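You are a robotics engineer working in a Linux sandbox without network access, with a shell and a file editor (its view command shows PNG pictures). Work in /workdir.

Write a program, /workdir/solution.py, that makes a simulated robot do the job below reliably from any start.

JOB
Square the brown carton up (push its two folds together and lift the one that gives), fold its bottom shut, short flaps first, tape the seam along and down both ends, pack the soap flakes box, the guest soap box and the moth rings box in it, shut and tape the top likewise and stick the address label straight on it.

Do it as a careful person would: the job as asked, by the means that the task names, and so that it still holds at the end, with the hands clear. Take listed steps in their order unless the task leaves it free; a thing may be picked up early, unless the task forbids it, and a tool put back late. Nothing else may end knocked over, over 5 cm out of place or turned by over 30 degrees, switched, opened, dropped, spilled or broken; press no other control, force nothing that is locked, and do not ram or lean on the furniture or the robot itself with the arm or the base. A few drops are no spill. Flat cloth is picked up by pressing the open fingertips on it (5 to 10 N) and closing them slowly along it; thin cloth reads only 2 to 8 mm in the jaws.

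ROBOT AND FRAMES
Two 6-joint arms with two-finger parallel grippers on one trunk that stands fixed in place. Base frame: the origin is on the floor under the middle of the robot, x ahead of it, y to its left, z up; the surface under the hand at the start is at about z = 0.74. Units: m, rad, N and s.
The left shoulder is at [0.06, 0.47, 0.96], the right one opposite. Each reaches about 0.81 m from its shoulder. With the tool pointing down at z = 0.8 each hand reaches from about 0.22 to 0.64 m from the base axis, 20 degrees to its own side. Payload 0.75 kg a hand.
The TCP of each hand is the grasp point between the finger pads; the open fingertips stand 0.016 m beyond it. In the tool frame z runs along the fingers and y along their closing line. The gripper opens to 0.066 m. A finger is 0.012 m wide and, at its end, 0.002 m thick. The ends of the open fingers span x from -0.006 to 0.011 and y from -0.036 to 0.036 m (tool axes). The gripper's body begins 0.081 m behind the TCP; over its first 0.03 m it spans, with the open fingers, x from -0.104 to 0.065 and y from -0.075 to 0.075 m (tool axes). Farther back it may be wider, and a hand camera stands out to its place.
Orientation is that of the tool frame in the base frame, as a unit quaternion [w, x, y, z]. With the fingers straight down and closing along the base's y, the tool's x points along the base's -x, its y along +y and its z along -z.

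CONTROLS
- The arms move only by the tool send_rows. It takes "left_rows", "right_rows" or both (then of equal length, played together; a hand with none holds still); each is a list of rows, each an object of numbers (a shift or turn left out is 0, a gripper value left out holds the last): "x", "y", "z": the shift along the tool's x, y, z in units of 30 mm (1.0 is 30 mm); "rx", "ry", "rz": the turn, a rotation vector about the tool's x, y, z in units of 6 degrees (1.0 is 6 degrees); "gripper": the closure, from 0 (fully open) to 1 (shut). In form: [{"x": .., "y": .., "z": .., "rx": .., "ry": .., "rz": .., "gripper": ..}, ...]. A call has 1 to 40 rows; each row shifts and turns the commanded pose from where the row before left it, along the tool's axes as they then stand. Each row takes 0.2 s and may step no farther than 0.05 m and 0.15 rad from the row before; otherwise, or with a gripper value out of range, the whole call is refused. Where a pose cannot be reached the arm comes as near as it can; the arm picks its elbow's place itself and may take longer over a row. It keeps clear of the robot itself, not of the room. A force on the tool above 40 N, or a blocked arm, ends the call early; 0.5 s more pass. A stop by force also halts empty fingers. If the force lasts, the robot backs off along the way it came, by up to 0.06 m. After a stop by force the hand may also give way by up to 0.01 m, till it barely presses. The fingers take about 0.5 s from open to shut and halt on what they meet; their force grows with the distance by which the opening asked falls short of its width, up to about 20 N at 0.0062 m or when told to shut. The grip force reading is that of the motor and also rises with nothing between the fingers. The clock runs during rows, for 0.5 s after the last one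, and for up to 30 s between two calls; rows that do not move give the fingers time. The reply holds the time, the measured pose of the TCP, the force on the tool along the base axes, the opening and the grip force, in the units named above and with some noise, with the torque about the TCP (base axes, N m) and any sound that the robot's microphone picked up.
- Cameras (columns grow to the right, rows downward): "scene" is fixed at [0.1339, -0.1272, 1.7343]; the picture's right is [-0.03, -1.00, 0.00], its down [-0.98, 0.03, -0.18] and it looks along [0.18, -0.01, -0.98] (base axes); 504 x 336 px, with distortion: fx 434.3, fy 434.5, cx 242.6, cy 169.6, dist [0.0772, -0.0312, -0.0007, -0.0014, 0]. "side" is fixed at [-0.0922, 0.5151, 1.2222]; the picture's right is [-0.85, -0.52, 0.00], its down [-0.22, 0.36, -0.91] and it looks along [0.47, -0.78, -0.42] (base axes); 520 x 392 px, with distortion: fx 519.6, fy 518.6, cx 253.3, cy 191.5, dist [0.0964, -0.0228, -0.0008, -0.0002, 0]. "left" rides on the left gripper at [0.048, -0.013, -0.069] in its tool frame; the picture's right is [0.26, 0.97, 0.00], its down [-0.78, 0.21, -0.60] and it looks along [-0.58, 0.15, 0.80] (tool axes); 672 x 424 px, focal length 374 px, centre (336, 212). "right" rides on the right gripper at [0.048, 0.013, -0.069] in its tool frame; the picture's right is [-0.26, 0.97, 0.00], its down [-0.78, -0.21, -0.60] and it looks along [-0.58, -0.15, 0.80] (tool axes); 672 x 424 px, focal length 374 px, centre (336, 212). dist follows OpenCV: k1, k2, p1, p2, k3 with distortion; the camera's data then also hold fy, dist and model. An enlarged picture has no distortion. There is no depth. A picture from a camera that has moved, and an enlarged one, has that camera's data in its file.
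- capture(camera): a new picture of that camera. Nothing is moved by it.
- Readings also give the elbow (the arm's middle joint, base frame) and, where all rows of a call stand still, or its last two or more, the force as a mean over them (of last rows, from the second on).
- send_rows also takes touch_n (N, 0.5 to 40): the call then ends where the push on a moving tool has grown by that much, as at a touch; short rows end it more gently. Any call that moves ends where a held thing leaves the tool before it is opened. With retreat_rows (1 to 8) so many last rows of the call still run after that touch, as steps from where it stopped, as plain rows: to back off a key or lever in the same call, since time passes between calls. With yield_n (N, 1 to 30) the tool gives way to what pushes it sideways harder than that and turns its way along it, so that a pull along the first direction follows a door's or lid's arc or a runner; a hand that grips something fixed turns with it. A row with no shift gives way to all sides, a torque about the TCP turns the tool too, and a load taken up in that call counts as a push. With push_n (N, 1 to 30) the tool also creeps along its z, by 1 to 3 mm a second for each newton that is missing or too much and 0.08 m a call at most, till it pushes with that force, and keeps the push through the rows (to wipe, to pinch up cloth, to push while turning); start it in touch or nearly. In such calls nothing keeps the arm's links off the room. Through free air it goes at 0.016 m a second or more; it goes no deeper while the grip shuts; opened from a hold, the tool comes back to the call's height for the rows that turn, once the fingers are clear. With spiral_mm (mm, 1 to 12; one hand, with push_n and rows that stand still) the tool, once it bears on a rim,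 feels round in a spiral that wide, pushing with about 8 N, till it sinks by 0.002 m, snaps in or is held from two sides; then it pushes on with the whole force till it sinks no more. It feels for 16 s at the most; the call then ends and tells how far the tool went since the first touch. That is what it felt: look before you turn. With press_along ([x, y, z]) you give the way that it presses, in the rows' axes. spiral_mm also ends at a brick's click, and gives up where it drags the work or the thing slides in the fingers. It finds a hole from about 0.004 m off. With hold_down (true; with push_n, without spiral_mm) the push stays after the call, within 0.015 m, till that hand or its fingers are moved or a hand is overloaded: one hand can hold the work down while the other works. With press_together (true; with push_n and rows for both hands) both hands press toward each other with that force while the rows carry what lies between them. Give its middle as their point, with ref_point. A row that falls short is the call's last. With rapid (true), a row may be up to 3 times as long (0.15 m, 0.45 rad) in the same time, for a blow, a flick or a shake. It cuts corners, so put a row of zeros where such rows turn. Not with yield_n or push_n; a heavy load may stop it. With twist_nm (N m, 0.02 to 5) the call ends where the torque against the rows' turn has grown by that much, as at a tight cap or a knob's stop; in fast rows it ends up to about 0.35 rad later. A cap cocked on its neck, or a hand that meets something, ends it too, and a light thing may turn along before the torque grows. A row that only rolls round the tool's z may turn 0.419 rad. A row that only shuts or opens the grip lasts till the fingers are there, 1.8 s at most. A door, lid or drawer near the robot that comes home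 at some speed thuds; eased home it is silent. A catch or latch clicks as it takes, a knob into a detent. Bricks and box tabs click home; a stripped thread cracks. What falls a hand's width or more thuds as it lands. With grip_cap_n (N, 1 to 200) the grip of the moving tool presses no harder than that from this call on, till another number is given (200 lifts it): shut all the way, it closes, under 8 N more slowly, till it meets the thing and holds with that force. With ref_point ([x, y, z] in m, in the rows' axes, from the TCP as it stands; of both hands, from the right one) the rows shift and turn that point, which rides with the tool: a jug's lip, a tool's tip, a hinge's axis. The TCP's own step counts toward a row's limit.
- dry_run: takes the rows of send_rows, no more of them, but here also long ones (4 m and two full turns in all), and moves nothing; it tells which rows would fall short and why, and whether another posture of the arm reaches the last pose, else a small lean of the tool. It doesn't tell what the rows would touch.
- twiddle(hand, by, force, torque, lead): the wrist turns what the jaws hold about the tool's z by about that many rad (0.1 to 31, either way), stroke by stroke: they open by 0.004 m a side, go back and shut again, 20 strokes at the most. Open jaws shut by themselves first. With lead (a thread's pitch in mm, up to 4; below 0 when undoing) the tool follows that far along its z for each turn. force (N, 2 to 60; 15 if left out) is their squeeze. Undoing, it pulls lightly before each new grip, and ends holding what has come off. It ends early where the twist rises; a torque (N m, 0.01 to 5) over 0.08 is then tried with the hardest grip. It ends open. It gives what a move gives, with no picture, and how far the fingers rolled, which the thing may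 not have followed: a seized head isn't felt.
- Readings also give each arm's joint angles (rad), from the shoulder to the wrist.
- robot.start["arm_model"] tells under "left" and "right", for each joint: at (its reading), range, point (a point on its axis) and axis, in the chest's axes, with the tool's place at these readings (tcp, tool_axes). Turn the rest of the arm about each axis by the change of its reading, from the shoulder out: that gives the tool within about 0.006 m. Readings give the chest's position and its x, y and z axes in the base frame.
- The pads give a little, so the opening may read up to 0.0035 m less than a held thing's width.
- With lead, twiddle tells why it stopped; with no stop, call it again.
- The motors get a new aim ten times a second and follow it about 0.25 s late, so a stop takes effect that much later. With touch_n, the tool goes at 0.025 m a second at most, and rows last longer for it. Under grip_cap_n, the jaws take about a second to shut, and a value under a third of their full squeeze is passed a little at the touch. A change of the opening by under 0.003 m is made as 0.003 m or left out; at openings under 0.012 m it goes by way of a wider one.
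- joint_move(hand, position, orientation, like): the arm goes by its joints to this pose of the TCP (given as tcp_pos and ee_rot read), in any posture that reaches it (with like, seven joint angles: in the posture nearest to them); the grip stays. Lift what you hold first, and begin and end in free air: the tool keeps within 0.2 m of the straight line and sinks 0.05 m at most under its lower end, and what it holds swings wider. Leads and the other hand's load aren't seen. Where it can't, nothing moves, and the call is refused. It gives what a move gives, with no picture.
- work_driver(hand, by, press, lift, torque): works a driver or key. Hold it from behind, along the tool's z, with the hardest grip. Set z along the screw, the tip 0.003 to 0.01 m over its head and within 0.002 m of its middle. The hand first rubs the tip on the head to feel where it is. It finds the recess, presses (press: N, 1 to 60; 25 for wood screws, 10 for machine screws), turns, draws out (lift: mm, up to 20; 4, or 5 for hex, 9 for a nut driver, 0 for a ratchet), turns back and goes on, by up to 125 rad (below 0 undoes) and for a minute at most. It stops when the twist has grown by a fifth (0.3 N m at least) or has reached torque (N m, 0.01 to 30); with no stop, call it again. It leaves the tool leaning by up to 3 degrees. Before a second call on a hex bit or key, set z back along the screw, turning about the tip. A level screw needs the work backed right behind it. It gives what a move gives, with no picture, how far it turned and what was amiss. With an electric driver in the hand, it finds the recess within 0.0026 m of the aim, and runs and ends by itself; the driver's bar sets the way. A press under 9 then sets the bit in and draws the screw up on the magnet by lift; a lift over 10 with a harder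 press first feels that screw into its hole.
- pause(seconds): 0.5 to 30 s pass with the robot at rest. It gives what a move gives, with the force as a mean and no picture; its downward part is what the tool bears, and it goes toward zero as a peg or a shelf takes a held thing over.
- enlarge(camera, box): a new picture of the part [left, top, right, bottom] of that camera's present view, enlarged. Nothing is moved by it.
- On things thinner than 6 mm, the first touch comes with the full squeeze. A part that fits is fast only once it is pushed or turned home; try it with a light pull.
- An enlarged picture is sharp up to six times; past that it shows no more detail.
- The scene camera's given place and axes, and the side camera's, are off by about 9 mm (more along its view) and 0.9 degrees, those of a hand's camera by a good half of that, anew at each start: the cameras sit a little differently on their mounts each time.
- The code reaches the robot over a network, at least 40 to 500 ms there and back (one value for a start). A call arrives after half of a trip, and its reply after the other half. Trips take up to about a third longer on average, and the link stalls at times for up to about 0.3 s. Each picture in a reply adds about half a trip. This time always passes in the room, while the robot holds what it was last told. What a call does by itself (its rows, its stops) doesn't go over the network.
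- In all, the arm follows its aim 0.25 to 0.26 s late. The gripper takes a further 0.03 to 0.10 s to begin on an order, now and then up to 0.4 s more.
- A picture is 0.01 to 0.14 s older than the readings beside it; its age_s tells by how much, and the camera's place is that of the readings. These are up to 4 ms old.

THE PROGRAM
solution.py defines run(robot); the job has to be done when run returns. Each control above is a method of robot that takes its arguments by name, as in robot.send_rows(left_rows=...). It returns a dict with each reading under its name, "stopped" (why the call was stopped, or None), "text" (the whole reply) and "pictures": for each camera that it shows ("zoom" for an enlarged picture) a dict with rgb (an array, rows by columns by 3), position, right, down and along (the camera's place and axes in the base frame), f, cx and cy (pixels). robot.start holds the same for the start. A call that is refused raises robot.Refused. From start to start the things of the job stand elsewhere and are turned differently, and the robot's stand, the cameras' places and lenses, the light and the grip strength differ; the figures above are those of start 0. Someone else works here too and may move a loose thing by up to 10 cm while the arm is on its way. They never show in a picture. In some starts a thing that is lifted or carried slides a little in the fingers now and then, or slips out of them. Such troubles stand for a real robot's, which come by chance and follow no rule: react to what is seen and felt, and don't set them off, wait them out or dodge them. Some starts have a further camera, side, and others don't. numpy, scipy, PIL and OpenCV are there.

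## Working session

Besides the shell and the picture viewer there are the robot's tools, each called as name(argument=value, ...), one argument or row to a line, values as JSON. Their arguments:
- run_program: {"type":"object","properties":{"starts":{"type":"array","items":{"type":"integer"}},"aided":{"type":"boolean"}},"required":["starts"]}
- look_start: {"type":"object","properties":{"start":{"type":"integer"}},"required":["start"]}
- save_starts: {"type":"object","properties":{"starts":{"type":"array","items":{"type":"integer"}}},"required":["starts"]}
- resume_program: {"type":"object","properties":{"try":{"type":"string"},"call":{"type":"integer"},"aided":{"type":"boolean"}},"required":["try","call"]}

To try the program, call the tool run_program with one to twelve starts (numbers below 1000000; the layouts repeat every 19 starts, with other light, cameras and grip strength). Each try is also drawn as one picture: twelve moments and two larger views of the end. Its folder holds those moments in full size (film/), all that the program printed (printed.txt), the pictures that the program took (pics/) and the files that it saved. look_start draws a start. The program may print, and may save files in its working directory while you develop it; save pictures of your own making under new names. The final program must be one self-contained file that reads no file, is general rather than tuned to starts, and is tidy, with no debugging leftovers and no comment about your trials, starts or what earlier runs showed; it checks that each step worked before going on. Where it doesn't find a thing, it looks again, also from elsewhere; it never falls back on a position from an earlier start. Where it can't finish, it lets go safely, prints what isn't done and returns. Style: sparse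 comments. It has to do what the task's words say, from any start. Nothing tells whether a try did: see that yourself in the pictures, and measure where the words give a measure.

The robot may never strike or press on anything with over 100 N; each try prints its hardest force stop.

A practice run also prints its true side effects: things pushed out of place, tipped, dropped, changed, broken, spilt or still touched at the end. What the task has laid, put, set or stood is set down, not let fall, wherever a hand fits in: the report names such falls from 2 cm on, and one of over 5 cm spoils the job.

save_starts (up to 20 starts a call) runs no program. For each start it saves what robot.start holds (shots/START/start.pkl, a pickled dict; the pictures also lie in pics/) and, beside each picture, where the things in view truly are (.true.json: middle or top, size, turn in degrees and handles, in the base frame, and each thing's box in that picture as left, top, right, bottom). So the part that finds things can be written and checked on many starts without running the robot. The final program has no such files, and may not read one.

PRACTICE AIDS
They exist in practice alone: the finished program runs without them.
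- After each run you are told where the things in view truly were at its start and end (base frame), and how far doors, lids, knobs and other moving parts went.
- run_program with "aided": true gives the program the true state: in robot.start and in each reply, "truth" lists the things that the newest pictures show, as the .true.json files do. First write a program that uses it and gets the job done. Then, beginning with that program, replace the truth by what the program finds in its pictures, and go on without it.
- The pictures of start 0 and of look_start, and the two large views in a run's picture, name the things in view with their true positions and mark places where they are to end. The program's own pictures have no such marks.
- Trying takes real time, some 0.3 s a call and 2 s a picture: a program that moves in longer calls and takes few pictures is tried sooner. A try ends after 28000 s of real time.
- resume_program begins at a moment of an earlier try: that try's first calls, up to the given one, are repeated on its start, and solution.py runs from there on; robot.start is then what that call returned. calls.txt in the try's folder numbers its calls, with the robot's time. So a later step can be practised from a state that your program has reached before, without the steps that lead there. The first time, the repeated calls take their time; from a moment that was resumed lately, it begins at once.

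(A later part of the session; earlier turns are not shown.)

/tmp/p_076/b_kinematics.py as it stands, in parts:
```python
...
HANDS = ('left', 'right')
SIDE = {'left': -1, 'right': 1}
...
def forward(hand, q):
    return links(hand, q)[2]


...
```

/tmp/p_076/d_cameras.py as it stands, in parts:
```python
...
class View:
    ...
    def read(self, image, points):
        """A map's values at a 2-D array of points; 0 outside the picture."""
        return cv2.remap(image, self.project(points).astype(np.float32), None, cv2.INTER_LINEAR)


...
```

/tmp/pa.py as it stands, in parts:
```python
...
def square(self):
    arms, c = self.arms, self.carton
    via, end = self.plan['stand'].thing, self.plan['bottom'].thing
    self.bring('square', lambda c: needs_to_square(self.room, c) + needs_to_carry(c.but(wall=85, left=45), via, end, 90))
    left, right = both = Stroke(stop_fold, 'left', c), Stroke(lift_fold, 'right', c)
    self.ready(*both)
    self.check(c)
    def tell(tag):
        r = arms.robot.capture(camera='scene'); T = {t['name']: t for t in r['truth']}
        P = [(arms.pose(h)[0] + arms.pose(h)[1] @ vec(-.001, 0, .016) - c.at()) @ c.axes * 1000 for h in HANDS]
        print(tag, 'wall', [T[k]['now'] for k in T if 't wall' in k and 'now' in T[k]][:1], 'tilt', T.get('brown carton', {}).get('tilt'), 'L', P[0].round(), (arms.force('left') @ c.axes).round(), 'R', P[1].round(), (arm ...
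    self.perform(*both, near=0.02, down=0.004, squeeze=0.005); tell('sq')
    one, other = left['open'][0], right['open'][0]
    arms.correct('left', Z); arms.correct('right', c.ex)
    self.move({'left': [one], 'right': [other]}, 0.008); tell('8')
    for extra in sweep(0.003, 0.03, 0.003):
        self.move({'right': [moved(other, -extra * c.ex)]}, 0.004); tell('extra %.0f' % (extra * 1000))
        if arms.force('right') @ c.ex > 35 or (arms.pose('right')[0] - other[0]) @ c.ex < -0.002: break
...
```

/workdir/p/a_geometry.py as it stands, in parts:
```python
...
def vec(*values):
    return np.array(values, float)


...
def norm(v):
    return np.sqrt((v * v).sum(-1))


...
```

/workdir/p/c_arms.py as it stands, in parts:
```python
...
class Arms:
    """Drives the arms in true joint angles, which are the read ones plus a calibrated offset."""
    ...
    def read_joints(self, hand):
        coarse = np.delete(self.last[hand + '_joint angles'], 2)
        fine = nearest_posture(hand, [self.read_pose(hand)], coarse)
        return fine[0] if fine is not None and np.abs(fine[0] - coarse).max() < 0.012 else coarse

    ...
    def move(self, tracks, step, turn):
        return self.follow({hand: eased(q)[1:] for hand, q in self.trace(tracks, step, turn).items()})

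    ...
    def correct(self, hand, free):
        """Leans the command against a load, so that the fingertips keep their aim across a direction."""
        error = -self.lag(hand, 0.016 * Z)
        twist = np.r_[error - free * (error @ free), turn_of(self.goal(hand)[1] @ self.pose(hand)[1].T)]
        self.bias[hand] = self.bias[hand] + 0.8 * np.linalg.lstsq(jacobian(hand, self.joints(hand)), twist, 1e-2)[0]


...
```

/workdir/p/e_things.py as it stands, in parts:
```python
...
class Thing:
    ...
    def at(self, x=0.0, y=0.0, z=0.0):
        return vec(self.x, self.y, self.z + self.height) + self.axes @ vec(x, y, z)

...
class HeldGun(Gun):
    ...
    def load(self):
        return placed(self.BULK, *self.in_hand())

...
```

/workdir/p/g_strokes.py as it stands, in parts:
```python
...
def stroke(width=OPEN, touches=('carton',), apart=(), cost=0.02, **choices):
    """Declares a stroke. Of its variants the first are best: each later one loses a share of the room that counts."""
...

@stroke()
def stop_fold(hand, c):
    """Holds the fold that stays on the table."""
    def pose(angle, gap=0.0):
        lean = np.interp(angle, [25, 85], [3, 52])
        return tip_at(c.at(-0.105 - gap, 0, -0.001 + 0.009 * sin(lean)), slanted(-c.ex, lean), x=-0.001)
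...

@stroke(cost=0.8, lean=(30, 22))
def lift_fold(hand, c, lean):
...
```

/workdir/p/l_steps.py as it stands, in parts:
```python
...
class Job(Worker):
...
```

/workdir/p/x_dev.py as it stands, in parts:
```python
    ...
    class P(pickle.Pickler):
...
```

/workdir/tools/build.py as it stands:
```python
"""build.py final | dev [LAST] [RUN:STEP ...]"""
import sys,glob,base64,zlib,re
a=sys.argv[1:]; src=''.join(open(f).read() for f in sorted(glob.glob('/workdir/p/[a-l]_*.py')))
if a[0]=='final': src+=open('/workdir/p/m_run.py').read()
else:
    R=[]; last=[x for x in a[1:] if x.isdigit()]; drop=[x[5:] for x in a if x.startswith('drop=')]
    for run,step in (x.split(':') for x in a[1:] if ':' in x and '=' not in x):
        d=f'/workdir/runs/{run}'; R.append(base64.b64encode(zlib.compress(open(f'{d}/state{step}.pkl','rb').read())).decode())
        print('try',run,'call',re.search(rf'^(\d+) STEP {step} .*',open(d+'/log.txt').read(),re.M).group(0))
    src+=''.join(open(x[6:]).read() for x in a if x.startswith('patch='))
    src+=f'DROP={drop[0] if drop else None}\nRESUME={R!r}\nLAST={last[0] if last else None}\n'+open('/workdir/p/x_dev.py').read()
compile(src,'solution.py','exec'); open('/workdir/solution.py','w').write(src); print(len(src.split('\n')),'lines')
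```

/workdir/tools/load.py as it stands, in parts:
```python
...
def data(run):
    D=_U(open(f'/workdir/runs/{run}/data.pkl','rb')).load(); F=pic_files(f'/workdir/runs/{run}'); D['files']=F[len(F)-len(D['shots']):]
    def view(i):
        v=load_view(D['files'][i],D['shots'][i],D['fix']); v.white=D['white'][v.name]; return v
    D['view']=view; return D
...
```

```bash
cd /workdir && export OMP_NUM_THREADS=1 && cat > /tmp/w2.py <<'E'
exec(open('/workdir/tools/load.py').read())
for run in sys.argv[1:]:
    D=data(run); k0=0; looks=[l for l in D['looks'] if l[3].name=='carton']
    for n,tag,k,r,heard in D['trace']:
        if tag=='stop_fold.down' and k!='pause': k0=0; c=[l[3] for l in looks if l[0]<=n][-1]; print(run,'yaw %.0f'%c.yaw,'cz %.1f'%((c.z-.74)*1000))
        if tag in('stop_fold.down','stop_fold.squeeze') and k!='pause' and k0<5:
            k0+=1; out=[];P=[]
            for h in HANDS:
                A=Arms.__new__(Arms); A.last=r; p,R=forward(h,A.read_joints(h)+D['fix'][h][6:])
                t=[(p+R@vec(-.001,s*.033,.016)-c.at())@c.axes*1000 for s in (1,-1)]; t.sort(key=lambda v:v[1]); P.append((t[0]+t[1])/2)
                z=R[:,2]@c.axes
                out+=['%s x %.0f %.0f z %.1f %.1f lean %.1f'%(h[0].upper(),t[0][0],t[1][0],t[0][2],t[1][2],-SIDE[h]*math.degrees(math.atan2(z[0],-z[2]))),'F %3.0f %3.0f |'%tuple((np.array(r[h+'_wrist_force'])@c.axes)[::2])]
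            if k0>1: print('  ',*out,'d %.0f'%norm(P[1]-P[0]))
E
python /tmp/w2.py 101_start98 104_start98 091_start22 095_start79 101_start97 101_start96 101_start94 | cut -c1-150
```

```text
101_start98 yaw -84 cz -1.8
   L x -110 -109 z 2.3 2.3 lean 2.3 F -20  12 | R x 253 254 z 6.6 8.4 lean 29.6 F  16  14 | d 363
   L x -110 -108 z 2.5 2.5 lean 1.9 F -26  14 | R x 253 254 z 18.3 18.1 lean 29.2 F  14  -5 | d 363
   L x -109 -108 z 2.5 2.5 lean 2.1 F -29  18 | R x 251 252 z 50.0 49.2 lean 29.8 F  17  -4 | d 363
   L x -110 -109 z 3.6 4.2 lean 8.5 F -20  18 | R x 246 246 z 76.7 77.1 lean 28.1 F  22  -1 | d 363
101_start98 yaw -84 cz -1.8
   L x -108 -108 z 2.6 2.8 lean 2.6 F -19  11 | R x 254 255 z 6.3 7.8 lean 29.4 F  18  14 | d 363
   L x -109 -107 z 2.7 3.0 lean 2.4 F -20  13 | R x 254 255 z 19.2 19.4 lean 29.6 F  13  -6 | d 363
   L x -109 -107 z 2.6 2.8 lean 2.4 F -19  17 | R x 252 253 z 49.9 49.4 lean 29.7 F  16  -4 | d 363
   L x -109 -108 z 3.5 3.3 lean 8.2 F -13  12 | R x 247 247 z 75.1 75.5 lean 27.7 F  23  -1 | d 363
101_start98 yaw -85 cz -1.8
   L x -110 -110 z 2.6 2.6 lean 2.3 F -19   9 | R x 253 253 z 6.5 7.9 lean 29.6 F  17  13 | d 363
   L x -110 -109 z 2.6 2.8 lean 2.2 F -24  13 | R x 253 253 z 19.1 19.3 lean 29.3 F  13  -6 | d 363
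   L x -110 -108 z 2.5 2.5 lean 2.3 F -29  17 | R x 250 251 z 48.7 48.2 lean 29.5 F  16  -5 | d 363
   L x -110 -109 z 3.4 3.6 lean 8.2 F -19  18 | R x 246 246 z 76.9 77.0 lean 28.3 F  22  -1 | d 363
101_start98 yaw -84 cz -1.8
   L x -110 -109 z 2.5 2.6 lean 2.4 F -21  12 | R x 253 254 z 6.3 7.4 lean 29.4 F  17  14 | d 363
   L x -109 -109 z 2.6 2.6 lean 2.2 F -26  14 | R x 253 253 z 20.4 20.8 lean 29.6 F  13  -5 | d 363
   L x -108 -108 z 2.6 2.6 lean 2.5 F -21  18 | R x 248 248 z 50.2 50.0 lean 29.8 F  14  -3 | d 360
   L x -108 -108 z 3.5 3.3 lean 8.3 F -17  18 | R x 236 236 z 78.4 78.3 lean 28.6 F  14   1 | d 352
104_start98 yaw -84 cz -1.8
   L x -108 -108 z 2.5 2.5 lean 2.3 F -20  11 | R x 255 255 z 6.6 8.0 lean 29.2 F  16   8 | d 363
   L x -108 -107 z 2.5 2.5 lean 2.2 F -23  13 | R x 254 255 z 18.7 19.3 lean 29.3 F  15  -7 | d 363
   L x -109 -108 z 2.5 2.5 lean 2.1 F -25  14 | R x 253 254 z 18.2 19.0 lean 29.0 F  25   0 | d 363
   L x -110 -109 z 2.4 2.4 lean 1.9 F -20  21 | R x 253 253 z 30.9 31.9 lean 28.8 F  26  -5 | d 363
091_start22 yaw -84 cz -1.3
   L x -109 -108 z 2.1 2.1 lean 2.4 F -17   7 | R x 254 254 z 6.4 8.0 lean 29.4 F  15   6 | d 363
   L x -109 -108 z 2.1 2.0 lean 2.4 F -23  11 | R x 253 254 z 20.0 20.2 lean 29.5 F  13  -7 | d 362
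   L x -109 -108 z 2.1 2.1 lean 2.3 F -23  16 | R x 250 252 z 49.7 49.0 lean 29.6 F  16  -3 | d 363
   L x -109 -109 z 2.4 2.5 lean 8.5 F -13  13 | R x 246 246 z 76.6 77.1 lean 28.4 F  21  -2 | d 363
095_start79 yaw -83 cz -1.5
   L x -110 -110 z 2.3 2.3 lean 2.3 F -17   8 | R x 253 254 z 6.6 8.1 lean 29.1 F  15   6 | d 364
   L x -110 -110 z 2.2 2.2 lean 2.1 F -23  12 | R x 253 253 z 19.1 19.2 lean 29.5 F  14  -5 | d 363
   L x -109 -109 z 2.3 2.3 lean 2.1 F -27  15 | R x 251 251 z 49.4 48.9 lean 29.9 F  16  -3 | d 363
   L x -108 -108 z 2.8 2.8 lean 8.7 F -13  12 | R x 235 236 z 78.1 77.8 lean 28.8 F  12  -1 | d 352
101_start97 yaw -90 cz 0.1
   L x -110 -110 z 2.4 2.5 lean 2.1 F -16   6 | R x 252 252 z 5.8 7.4 lean 29.2 F  15   7 | d 362
   L x -111 -110 z 2.2 2.3 lean 2.3 F -19  11 | R x 250 251 z 18.2 18.1 lean 29.8 F  12  -6 | d 361
   L x -109 -109 z 2.5 2.5 lean 2.5 F -23  11 | R x 246 246 z 49.2 48.7 lean 29.9 F  14  -4 | d 358
   L x -108 -108 z 1.9 2.1 lean 8.6 F  -9   6 | R x 235 235 z 77.9 77.8 lean 28.6 F  13   0 | d 351
101_start96 yaw -90 cz -1.1
   L x -113 -112 z 2.2 2.0 lean 2.4 F -18   7 | R x 253 253 z 7.3 9.1 lean 29.6 F  18  12 | d 366
   L x -113 -113 z 1.2 1.1 lean 1.9 F -23   9 | R x 253 253 z 15.8 15.8 lean 29.2 F  14  -7 | d 366
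   L x -112 -112 z 1.3 1.2 lean 1.9 F -27  12 | R x 247 247 z 49.4 49.0 lean 29.6 F  17  -2 | d 363
   L x -109 -109 z 1.6 2.1 lean 8.5 F -17  11 | R x 237 237 z 78.7 78.7 lean 28.7 F  17   2 | d 355
101_start94 yaw -90 cz 1.5
   L x -112 -111 z 1.4 1.4 lean 2.0 F -18   6 | R x 250 251 z 5.4 6.3 lean 29.4 F  15   8 | d 362
   L x -111 -111 z 1.2 1.0 lean 1.8 F -26  10 | R x 250 250 z 19.4 19.7 lean 29.6 F  13  -6 | d 362
   L x -110 -110 z 1.2 1.1 lean 2.4 F -23  12 | R x 249 249 z 48.5 48.7 lean 29.3 F  18  -4 | d 362
   L x -107 -107 z 0.8 1.4 lean 9.2 F -10   6 | R x 235 235 z 80.3 80.1 lean 29.2 F  13  -1 | d 351
```

```bash
cd /workdir && export OMP_NUM_THREADS=1 && python - <<'E'
s=open('/tmp/pa.py').read()
i=s.index("    for extra in sweep")
s=s[:i]+'''    for one, other in list(zip(left['open'], right['open']))[1:]:
        arms.correct('left', Z); arms.correct('right', c.ex)
        self.move({'left': [one], 'right': [other]}, 0.008); tell('open')
Job.square = square
'''
src=open('p/g_strokes.py').read(); a=src.index("@stroke()\ndef stop_fold"); b=src.index("@stroke(cost=0.8, lean=(30, 22))")
open('/tmp/pc.py','w').write('\n'+src[a:b].replace('[25, 85], [3, 52]','[32, 85], [13, 52]')+s)
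E
python tools/build.py dev 0 101_start98:2 patch=/tmp/pc.py
```

```text
try 101_start98 call 186 STEP 2 square the carton up clock 316 real 415 MB 385
2802 lines
```

resume_program(
  try="101_start98",
  call=186,
  aided=true,
)

```text
start 98: the program ran to its end; ended at 406 s after 83 calls; force stops 0; side effects: parcel right is still touched; parcel back is still touched; parcel left is still touched; picture: runs/105_start98/film.png
truly, at the start (base frame, m): soap flakes box middle [0.317, 0.153, 0.77], turned -96.0 degrees; brown carton inside top [0.272, -0.063, 0.818], turned -81.0 degrees; guest soap box middle [0.281, 0.281, 0.76], turned 80.0 degrees; moth rings box middle [0.222, 0.181, 0.771], turned -79.0 degrees; address label middle [0.473, 0.24, 0.815], turned -116.0 degrees; brown carton left wall middle [0.309, -0.027, 0.748], turned to 2.0 degrees (shut 90.0, open 0.0); brown carton left top flap middle [0.39, -0.014, 0.748], turned to 0.0 degrees (shut 90.0, open 0.0); brown carton back wall middle [0.336, -0.205, 0.751], turned to 178.0 degrees (shut 90.0, open 0.0); brown carton front top flap middle [0.399, -0.044, 0.742], turned to 0.0 degrees (shut 90.0, open 0.0); brown carton back top flap middle [0.422, -0.192, 0.751], turned to 0.0 degrees (shut 90.0, open 0.0); brown carton left bottom flap middle [0.227, -0.04, 0.748], turned to 0.0 degrees (shut 90.0, open 0.0); brown carton front bottom flap middle [0.228, -0.07, 0.742], turned to 0.0 degrees (shut 90.0, open 0.0); brown carton back bottom flap middle [0.251, -0.218, 0.751], turned to 0.0 degrees (shut 90.0, open 0.0); brown carton right wall middle [0.341, -0.235, 0.744], turned to 2.0 degrees (shut 90.0, open 0.0); brown carton right top flap middle [0.422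, -0.222, 0.744], turned to -0.0 degrees (shut 90.0, open 0.0); brown carton right bottom flap middle [0.259, -0.247, 0.744], turned to -0.0 degrees (shut 90.0, open 0.0)
truly, at the end (base frame, m): brown carton middle [0.343, -0.042, 0.742], turned -84.0 degrees; soap flakes box middle [0.28, 0.419, 0.77], turned -45.0 degrees; brown carton inside top [0.301, -0.046, 0.819], turned -84.0 degrees; guest soap box middle [0.427, 0.368, 0.76], turned 179.0 degrees; moth rings box middle [0.379, 0.468, 0.771], turned -89.0 degrees; address label middle [0.473, 0.24, 0.815], turned -116.0 degrees; brown carton left wall middle [0.339, -0.002, 0.782], turned to 29.0 degrees (shut 90.0, open 0.0); brown carton right wall middle [0.36, -0.213, 0.778], turned to 29.0 degrees (shut 90.0, open 0.0); brown carton left top flap middle [0.422, 0.006, 0.782], turned to 0.0 degrees (shut 90.0, open 0.0); brown carton left bottom flap middle [0.257, -0.01, 0.782], turned to -0.0 degrees (shut 90.0, open 0.0); brown carton back wall middle [0.356, -0.173, 0.818], turned to 151.0 degrees (shut 90.0, open 0.0); brown carton right bottom flap middle [0.278, -0.221, 0.779], turned to 0.4 degrees (shut 90.0, open 0.0); brown carton right top flap middle [0.442, -0.205, 0.778], turned to 0.2 degrees (shut 90.0, open 0.0); brown carton front top flap middle [0.429, -0.034, 0.742], turned to 0.2 degrees (shut 90.0, open 0.0); brown carton back bottom flap middle [0.27, -0.181, 0.818], turned to 0.0 degrees (shut 90.0, open 0.0); brown carton front bottom flap middle [0.257, -0.051, 0.742], turned to 0.4 degrees (shut 90.0, open 0.0)
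truly, parts that move: brown carton left wall turns from 90 (shut) to 0 (open) degrees: 2 at the start, 2 to 29 on the way, 29 at the end; brown carton left top flap turns from 90 (shut) to 0 (open) degrees: 0 at the start, 0 to 0 on the way, 0 at the end; brown carton back wall turns from 90 (shut) to 0 (open) degrees: 178 at the start, 151 to 178 on the way, 151 at the end; brown carton front top flap turns from 90 (shut) to 0 (open) degrees: 0 at the start, 0 to 0.2 on the way, 0.2 at the end; brown carton back top flap turns from 90 (shut) to 0 (open) degrees: 0 at the start, 0 to 0 on the way, 0 at the end; brown carton left bottom flap turns from 90 (shut) to 0 (open) degrees: 0 at the start, 0 to 0 on the way, -0 at the end; brown carton front bottom flap turns from 90 (shut) to 0 (open) degrees: 0 at the start, 0 to 0.5 on the way, 0.4 at the end; brown carton back bottom flap turns from 90 (shut) to 0 (open) degrees: 0 at the start, 0 to 0 on the way, 0 at the end
263 stop_fold.squeeze sq wall [2.0] tilt 0 L [-108.    4.    5.] [-20.  -5.  13.] R [254.   8.   7.] [16. -1. 11.] d 362.0
265 stop_fold.squeeze 8 wall [5.9] tilt 0 L [-108.    4.    4.] [-21.  -5.  13.] R [253.   2.  19.] [13.  5. -5.] d 361.0
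267 stop_fold.squeeze open wall [17.7] tilt 0 L [-108.    3.    4.] [-19.  -1.  12.] R [247.  -1.  50.] [12. -1. -3.] d 358.0
269 stop_fold.squeeze open wall [29.0] tilt 0 L [-107.    3.    4.] [-19.   3.  18.] R [237.  -1.  77.] [12. -0. -1.] d 351.0
finished | call 269 real 102 MB 114
```

```bash
cd /workdir && ls && wc -l p/*.py && grep -n "def stop_fold" -A22 p/g_strokes.py && cat tools/build.py | head -70
```

```text
cal_dev.json
keep
p
pics
runs
shots
solution.py
src
start0
tools
view
   182 p/a_geometry.py
   107 p/b_kinematics.py
   280 p/c_arms.py
   233 p/d_cameras.py
   225 p/e_things.py
   178 p/f_fitting.py
   446 p/g_strokes.py
   188 p/h_planning.py
    97 p/i_survey.py
   191 p/k_job.py
   531 p/l_steps.py
    10 p/m_run.py
   106 p/x_dev.py
  2774 total
114:def stop_fold(hand, c):
115-    """Holds the fold that stays on the table."""
116-    def pose(angle, gap=0.0):
117-        lean = np.interp(angle, [25, 85], [3, 52])
118-        return tip_at(c.at(-0.105 - gap, 0, -0.001 + 0.009 * sin(lean)), slanted(-c.ex, lean), x=-0.001)
119-    first, opening, rest = wall_angles(c)
120-    return dict(start=[raised(pose(first, 0.012 + 0.03 * sin(first)), 0.06)], near=[raised(pose(first, 0.01), 0.012)],
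121-                down=[pose(first, 0.008)], squeeze=[pose(first)], open=[*map(pose, opening)], upright=[*map(pose, rest)],
122-                away=[raised(pose(90, 0.03), 0.02), raised(pose(60, 0.08), 0.1)])
123-
124-
125-@stroke(cost=0.8, lean=(30, 22))
126-def lift_fold(hand, c, lean):
127-    """Pushes the other fold toward it and lifts it over."""
128-    def pose(angle, gap=0.0):
129-        fold = vec(0.213 + 0.147 * cos(angle), 0.004 + 0.147 * sin(angle))
130-        x, z = fold + gap * unit(fold)
131-        depth = np.interp(angle, [20, 70], [0.0025, 0.005])
132-        return tip_at(c.at(x - 0.105, 0, z - np.interp(angle, [50, 90], [0, 0.008])),
133-                      slanted(c.ex, np.interp(angle, [30, 90], [lean, -10])), x=-0.001 - 0.42 * depth, depth=depth)
134-    first, opening, rest = wall_angles(c)
135-    return dict(start=[raised(pose(first, 0.014), 0.055)], near=[raised(pose(first, 0.012), 0.012)],
136-                down=[pose(first, 0.012)], squeeze=[pose(first, -0.012 if opening else -0.004)],
"""build.py final | dev [LAST] [RUN:STEP ...]"""
import sys,glob,base64,zlib,re
a=sys.argv[1:]; src=''.join(open(f).read() for f in sorted(glob.glob('/workdir/p/[a-l]_*.py')))
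if a[0]=='final': src+=open('/workdir/p/m_run.py').read()
else:
    R=[]; last=[x for x in a[1:] if x.isdigit()]; drop=[x[5:] for x in a if x.startswith('drop=')]
    for run,step in (x.split(':') for x in a[1:] if ':' in x and '=' not in x):
        d=f'/workdir/runs/{run}'; R.append(base64.b64encode(zlib.compress(open(f'{d}/state{step}.pkl','rb').read())).decode())
        print('try',run,'call',re.search(rf'^(\d+) STEP {step} .*',open(d+'/log.txt').read(),re.M).group(0))
    src+=''.join(open(x[6:]).read() for x in a if x.startswith('patch='))
    src+=f'DROP={drop[0] if drop else None}\nRESUME={R!r}\nLAST={last[0] if last else None}\n'+open('/workdir/p/x_dev.py').read()
compile(src,'solution.py','exec'); open('/workdir/solution.py','w').write(src); print(len(src.split('\n')),'lines')
```

```bash
cd /workdir; ls runs | tail -30
```

```text
095_start78
095_start79
095_start80
095_start81
096_start78
097_start78
098_start78
099_start78
100_start82
100_start83
100_start84
100_start85
100_start86
100_start87
100_start88
100_start89
100_start90
100_start91
101_start85
101_start92
101_start93
101_start94
101_start95
101_start96
101_start97
101_start98
102_start98
103_start98
104_start98
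105_start98
```

```bash
cd /workdir && sed -i 's/lean = np.interp(angle, \[25, 85\], \[3, 52\])/lean = np.interp(angle, [32, 85], [13, 52])/' p/g_strokes.py && sed -n 100,150p p/g_strokes.py && ls tools && cat tools/smoke.py | head -50
```

```text
        fold = c.at(0.075 + SIDE[hand] * (0.183 + gap), 0, up + ease + 0.0007 + 0.0012 * SIDE[hand] + 0.009 * sin(lean))
        return tip_at(fold, slanted(SIDE[hand] * c.ex, lean), x=-0.001)
    return dict(start=[pose(carton, 0.014, 0.06)], near=[pose(carton, 0.012, 0.014)], down=[pose(carton, 0.01)],
                clamp=[pose(carton, -0.005)], go=[moved(pose(c, -0.005), -0.7 * CLAMP_DRIFT) for c in sliding(carton, target)],
                free=[pose(target, 0.012)], away=[pose(target, 0.014, 0.06)])


def wall_angles(c):
    """Where the walls stand now, and the angles at which to feel while they come apart."""
    first = c.wall if c.wall > 10 else 2
    return first, [angle for angle in (8, 20, 32) if angle > first], sweep(min(max(first, 32) + 4, 86), 90, 4.5)


@stroke()
def stop_fold(hand, c):
    """Holds the fold that stays on the table."""
    def pose(angle, gap=0.0):
        lean = np.interp(angle, [32, 85], [13, 52])
        return tip_at(c.at(-0.105 - gap, 0, -0.001 + 0.009 * sin(lean)), slanted(-c.ex, lean), x=-0.001)
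    first, opening, rest = wall_angles(c)
    return dict(start=[raised(pose(first, 0.012 + 0.03 * sin(first)), 0.06)], near=[raised(pose(first, 0.01), 0.012)],
                down=[pose(first, 0.008)], squeeze=[pose(first)], open=[*map(pose, opening)], upright=[*map(pose, rest)],
                away=[raised(pose(90, 0.03), 0.02), raised(pose(60, 0.08), 0.1)])


@stroke(cost=0.8, lean=(30, 22))
def lift_fold(hand, c, lean):
    """Pushes the other fold toward it and lifts it over."""
    def pose(angle, gap=0.0):
        fold = vec(0.213 + 0.147 * cos(angle), 0.004 + 0.147 * sin(angle))
        x, z = fold + gap * unit(fold)
        depth = np.interp(angle, [20, 70], [0.0025, 0.005])
        return tip_at(c.at(x - 0.105, 0, z - np.interp(angle, [50, 90], [0, 0.008])),
                      slanted(c.ex, np.interp(angle, [30, 90], [lean, -10])), x=-0.001 - 0.42 * depth, depth=depth)
    first, opening, rest = wall_angles(c)
    return dict(start=[raised(pose(first, 0.014), 0.055)], near=[raised(pose(first, 0.012), 0.012)],
                down=[pose(first, 0.012)], squeeze=[pose(first, -0.012 if opening else -0.004)],
                open=[pose(angle, -0.0133 + angle / 6000) for angle in opening],
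                upright=[pose(angle, -0.005) for angle in rest],
                lift=[raised(pose(90, -0.005), 0.03)], away=[raised(pose(90, 0.02), 0.08)])


@stroke(0, swing=(30, 10), dip=(0.2, 0.45), sign=(1, -1))
def brace(hand, c, swing, dip, sign):
    """Folds a short bottom flap in while the carton lies, so that it keeps the walls from springing back."""
    def pose(angle, off=0.0):
        off, turn = off + 0.003, swing * angle / 100
        point = c.at(-0.1035 + 0.06 * sin(angle) - off * cos(angle), -0.05 - 0.06 * cos(angle) - off * sin(angle), 0.1)
        return tip_at(point, frame_x(c.axes @ vec(cos(turn), sin(turn), -dip), -sign * Z))
    return dict(start=[pose(0, 0.07)], near=[pose(0, 0.008)], fold=[pose(angle) for angle in sweep(0, 100, 8)],
                away=[pose(angle, 0.006) for angle in sweep(90, 10, 20)] + [pose(0, 0.06)])
b.sh
ba.py
build.py
dry.py
dryrun.py
dv.py
exp.py
fake.py
fric.py
kfit.py
kp.py
last.sh
lay.py
lg.sh
load.py
mk.py
mk.sh
mont.py
pics.py
pr.sh
show.sh
smoke.py
sub.py
t1.py
t_cal.py
"""runs the BUILT solution.py on the ideal robot with perception stubbed; forces one recover per step"""
import runpy,os,sys,pickle,types
os.makedirs('/tmp/smoke',exist_ok=True); os.chdir('/tmp/smoke')
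G={'__name__':'sol'}; exec(compile(open('/workdir/solution.py').read(),'solution.py','exec'),G)
exec(open('/workdir/tools/dry.py').read(),D:={}); s=int(sys.argv[1]) if sys.argv[1:] else 5
T,leaflet,edges,fix=pickle.load(open(f'/workdir/shots/{s}/things.pkl','rb')); things={n:G[c](**v) for n,(c,v) in T.items()}
r=D['Fake'](G,s); Fit=G['Fit']; cur={}
def cal(j): cur['j']=j; j.room.put('unseen',G['NOTHING']); j.rest(*G['HANDS']); j.eyes.white={k:G['np'].zeros(3) for k in j.eyes.fix}; return ()
G['Worker'].calibrate=cal; G['survey']=lambda *a:(things,leaflet,edges)
G['search']=lambda t,*a:(t,1); G['refine']=lambda t,*a:Fit(t.but(swing=0) if isinstance(t,G['HeldGun']) else t,0.9,1); G['bare_ends']=lambda *a:[]; G['overlap']=lambda *a:0
G['find']=lambda v,*a:Fit(v[0],.9,1); G['Worker'].grips=lambda j,h,w:True; G['Carton'].variants=lambda c:[c]
r0=G['Worker'].ready; n=[0]
def ready(j,*a,**k):
    n[0]+=1
    if sys.argv[2:] and n[0]%int(sys.argv[2])==0 and not k and a[0].make.__name__!='watch': raise G['Trouble']('test')
    return r0(j,*a,**k)
G['Worker'].ready=ready
G['run'](r); print('calls',r.calls)
if os.path.exists('log.txt'): os.system('grep -A12 FAILED log.txt | cut -c1-200')
```

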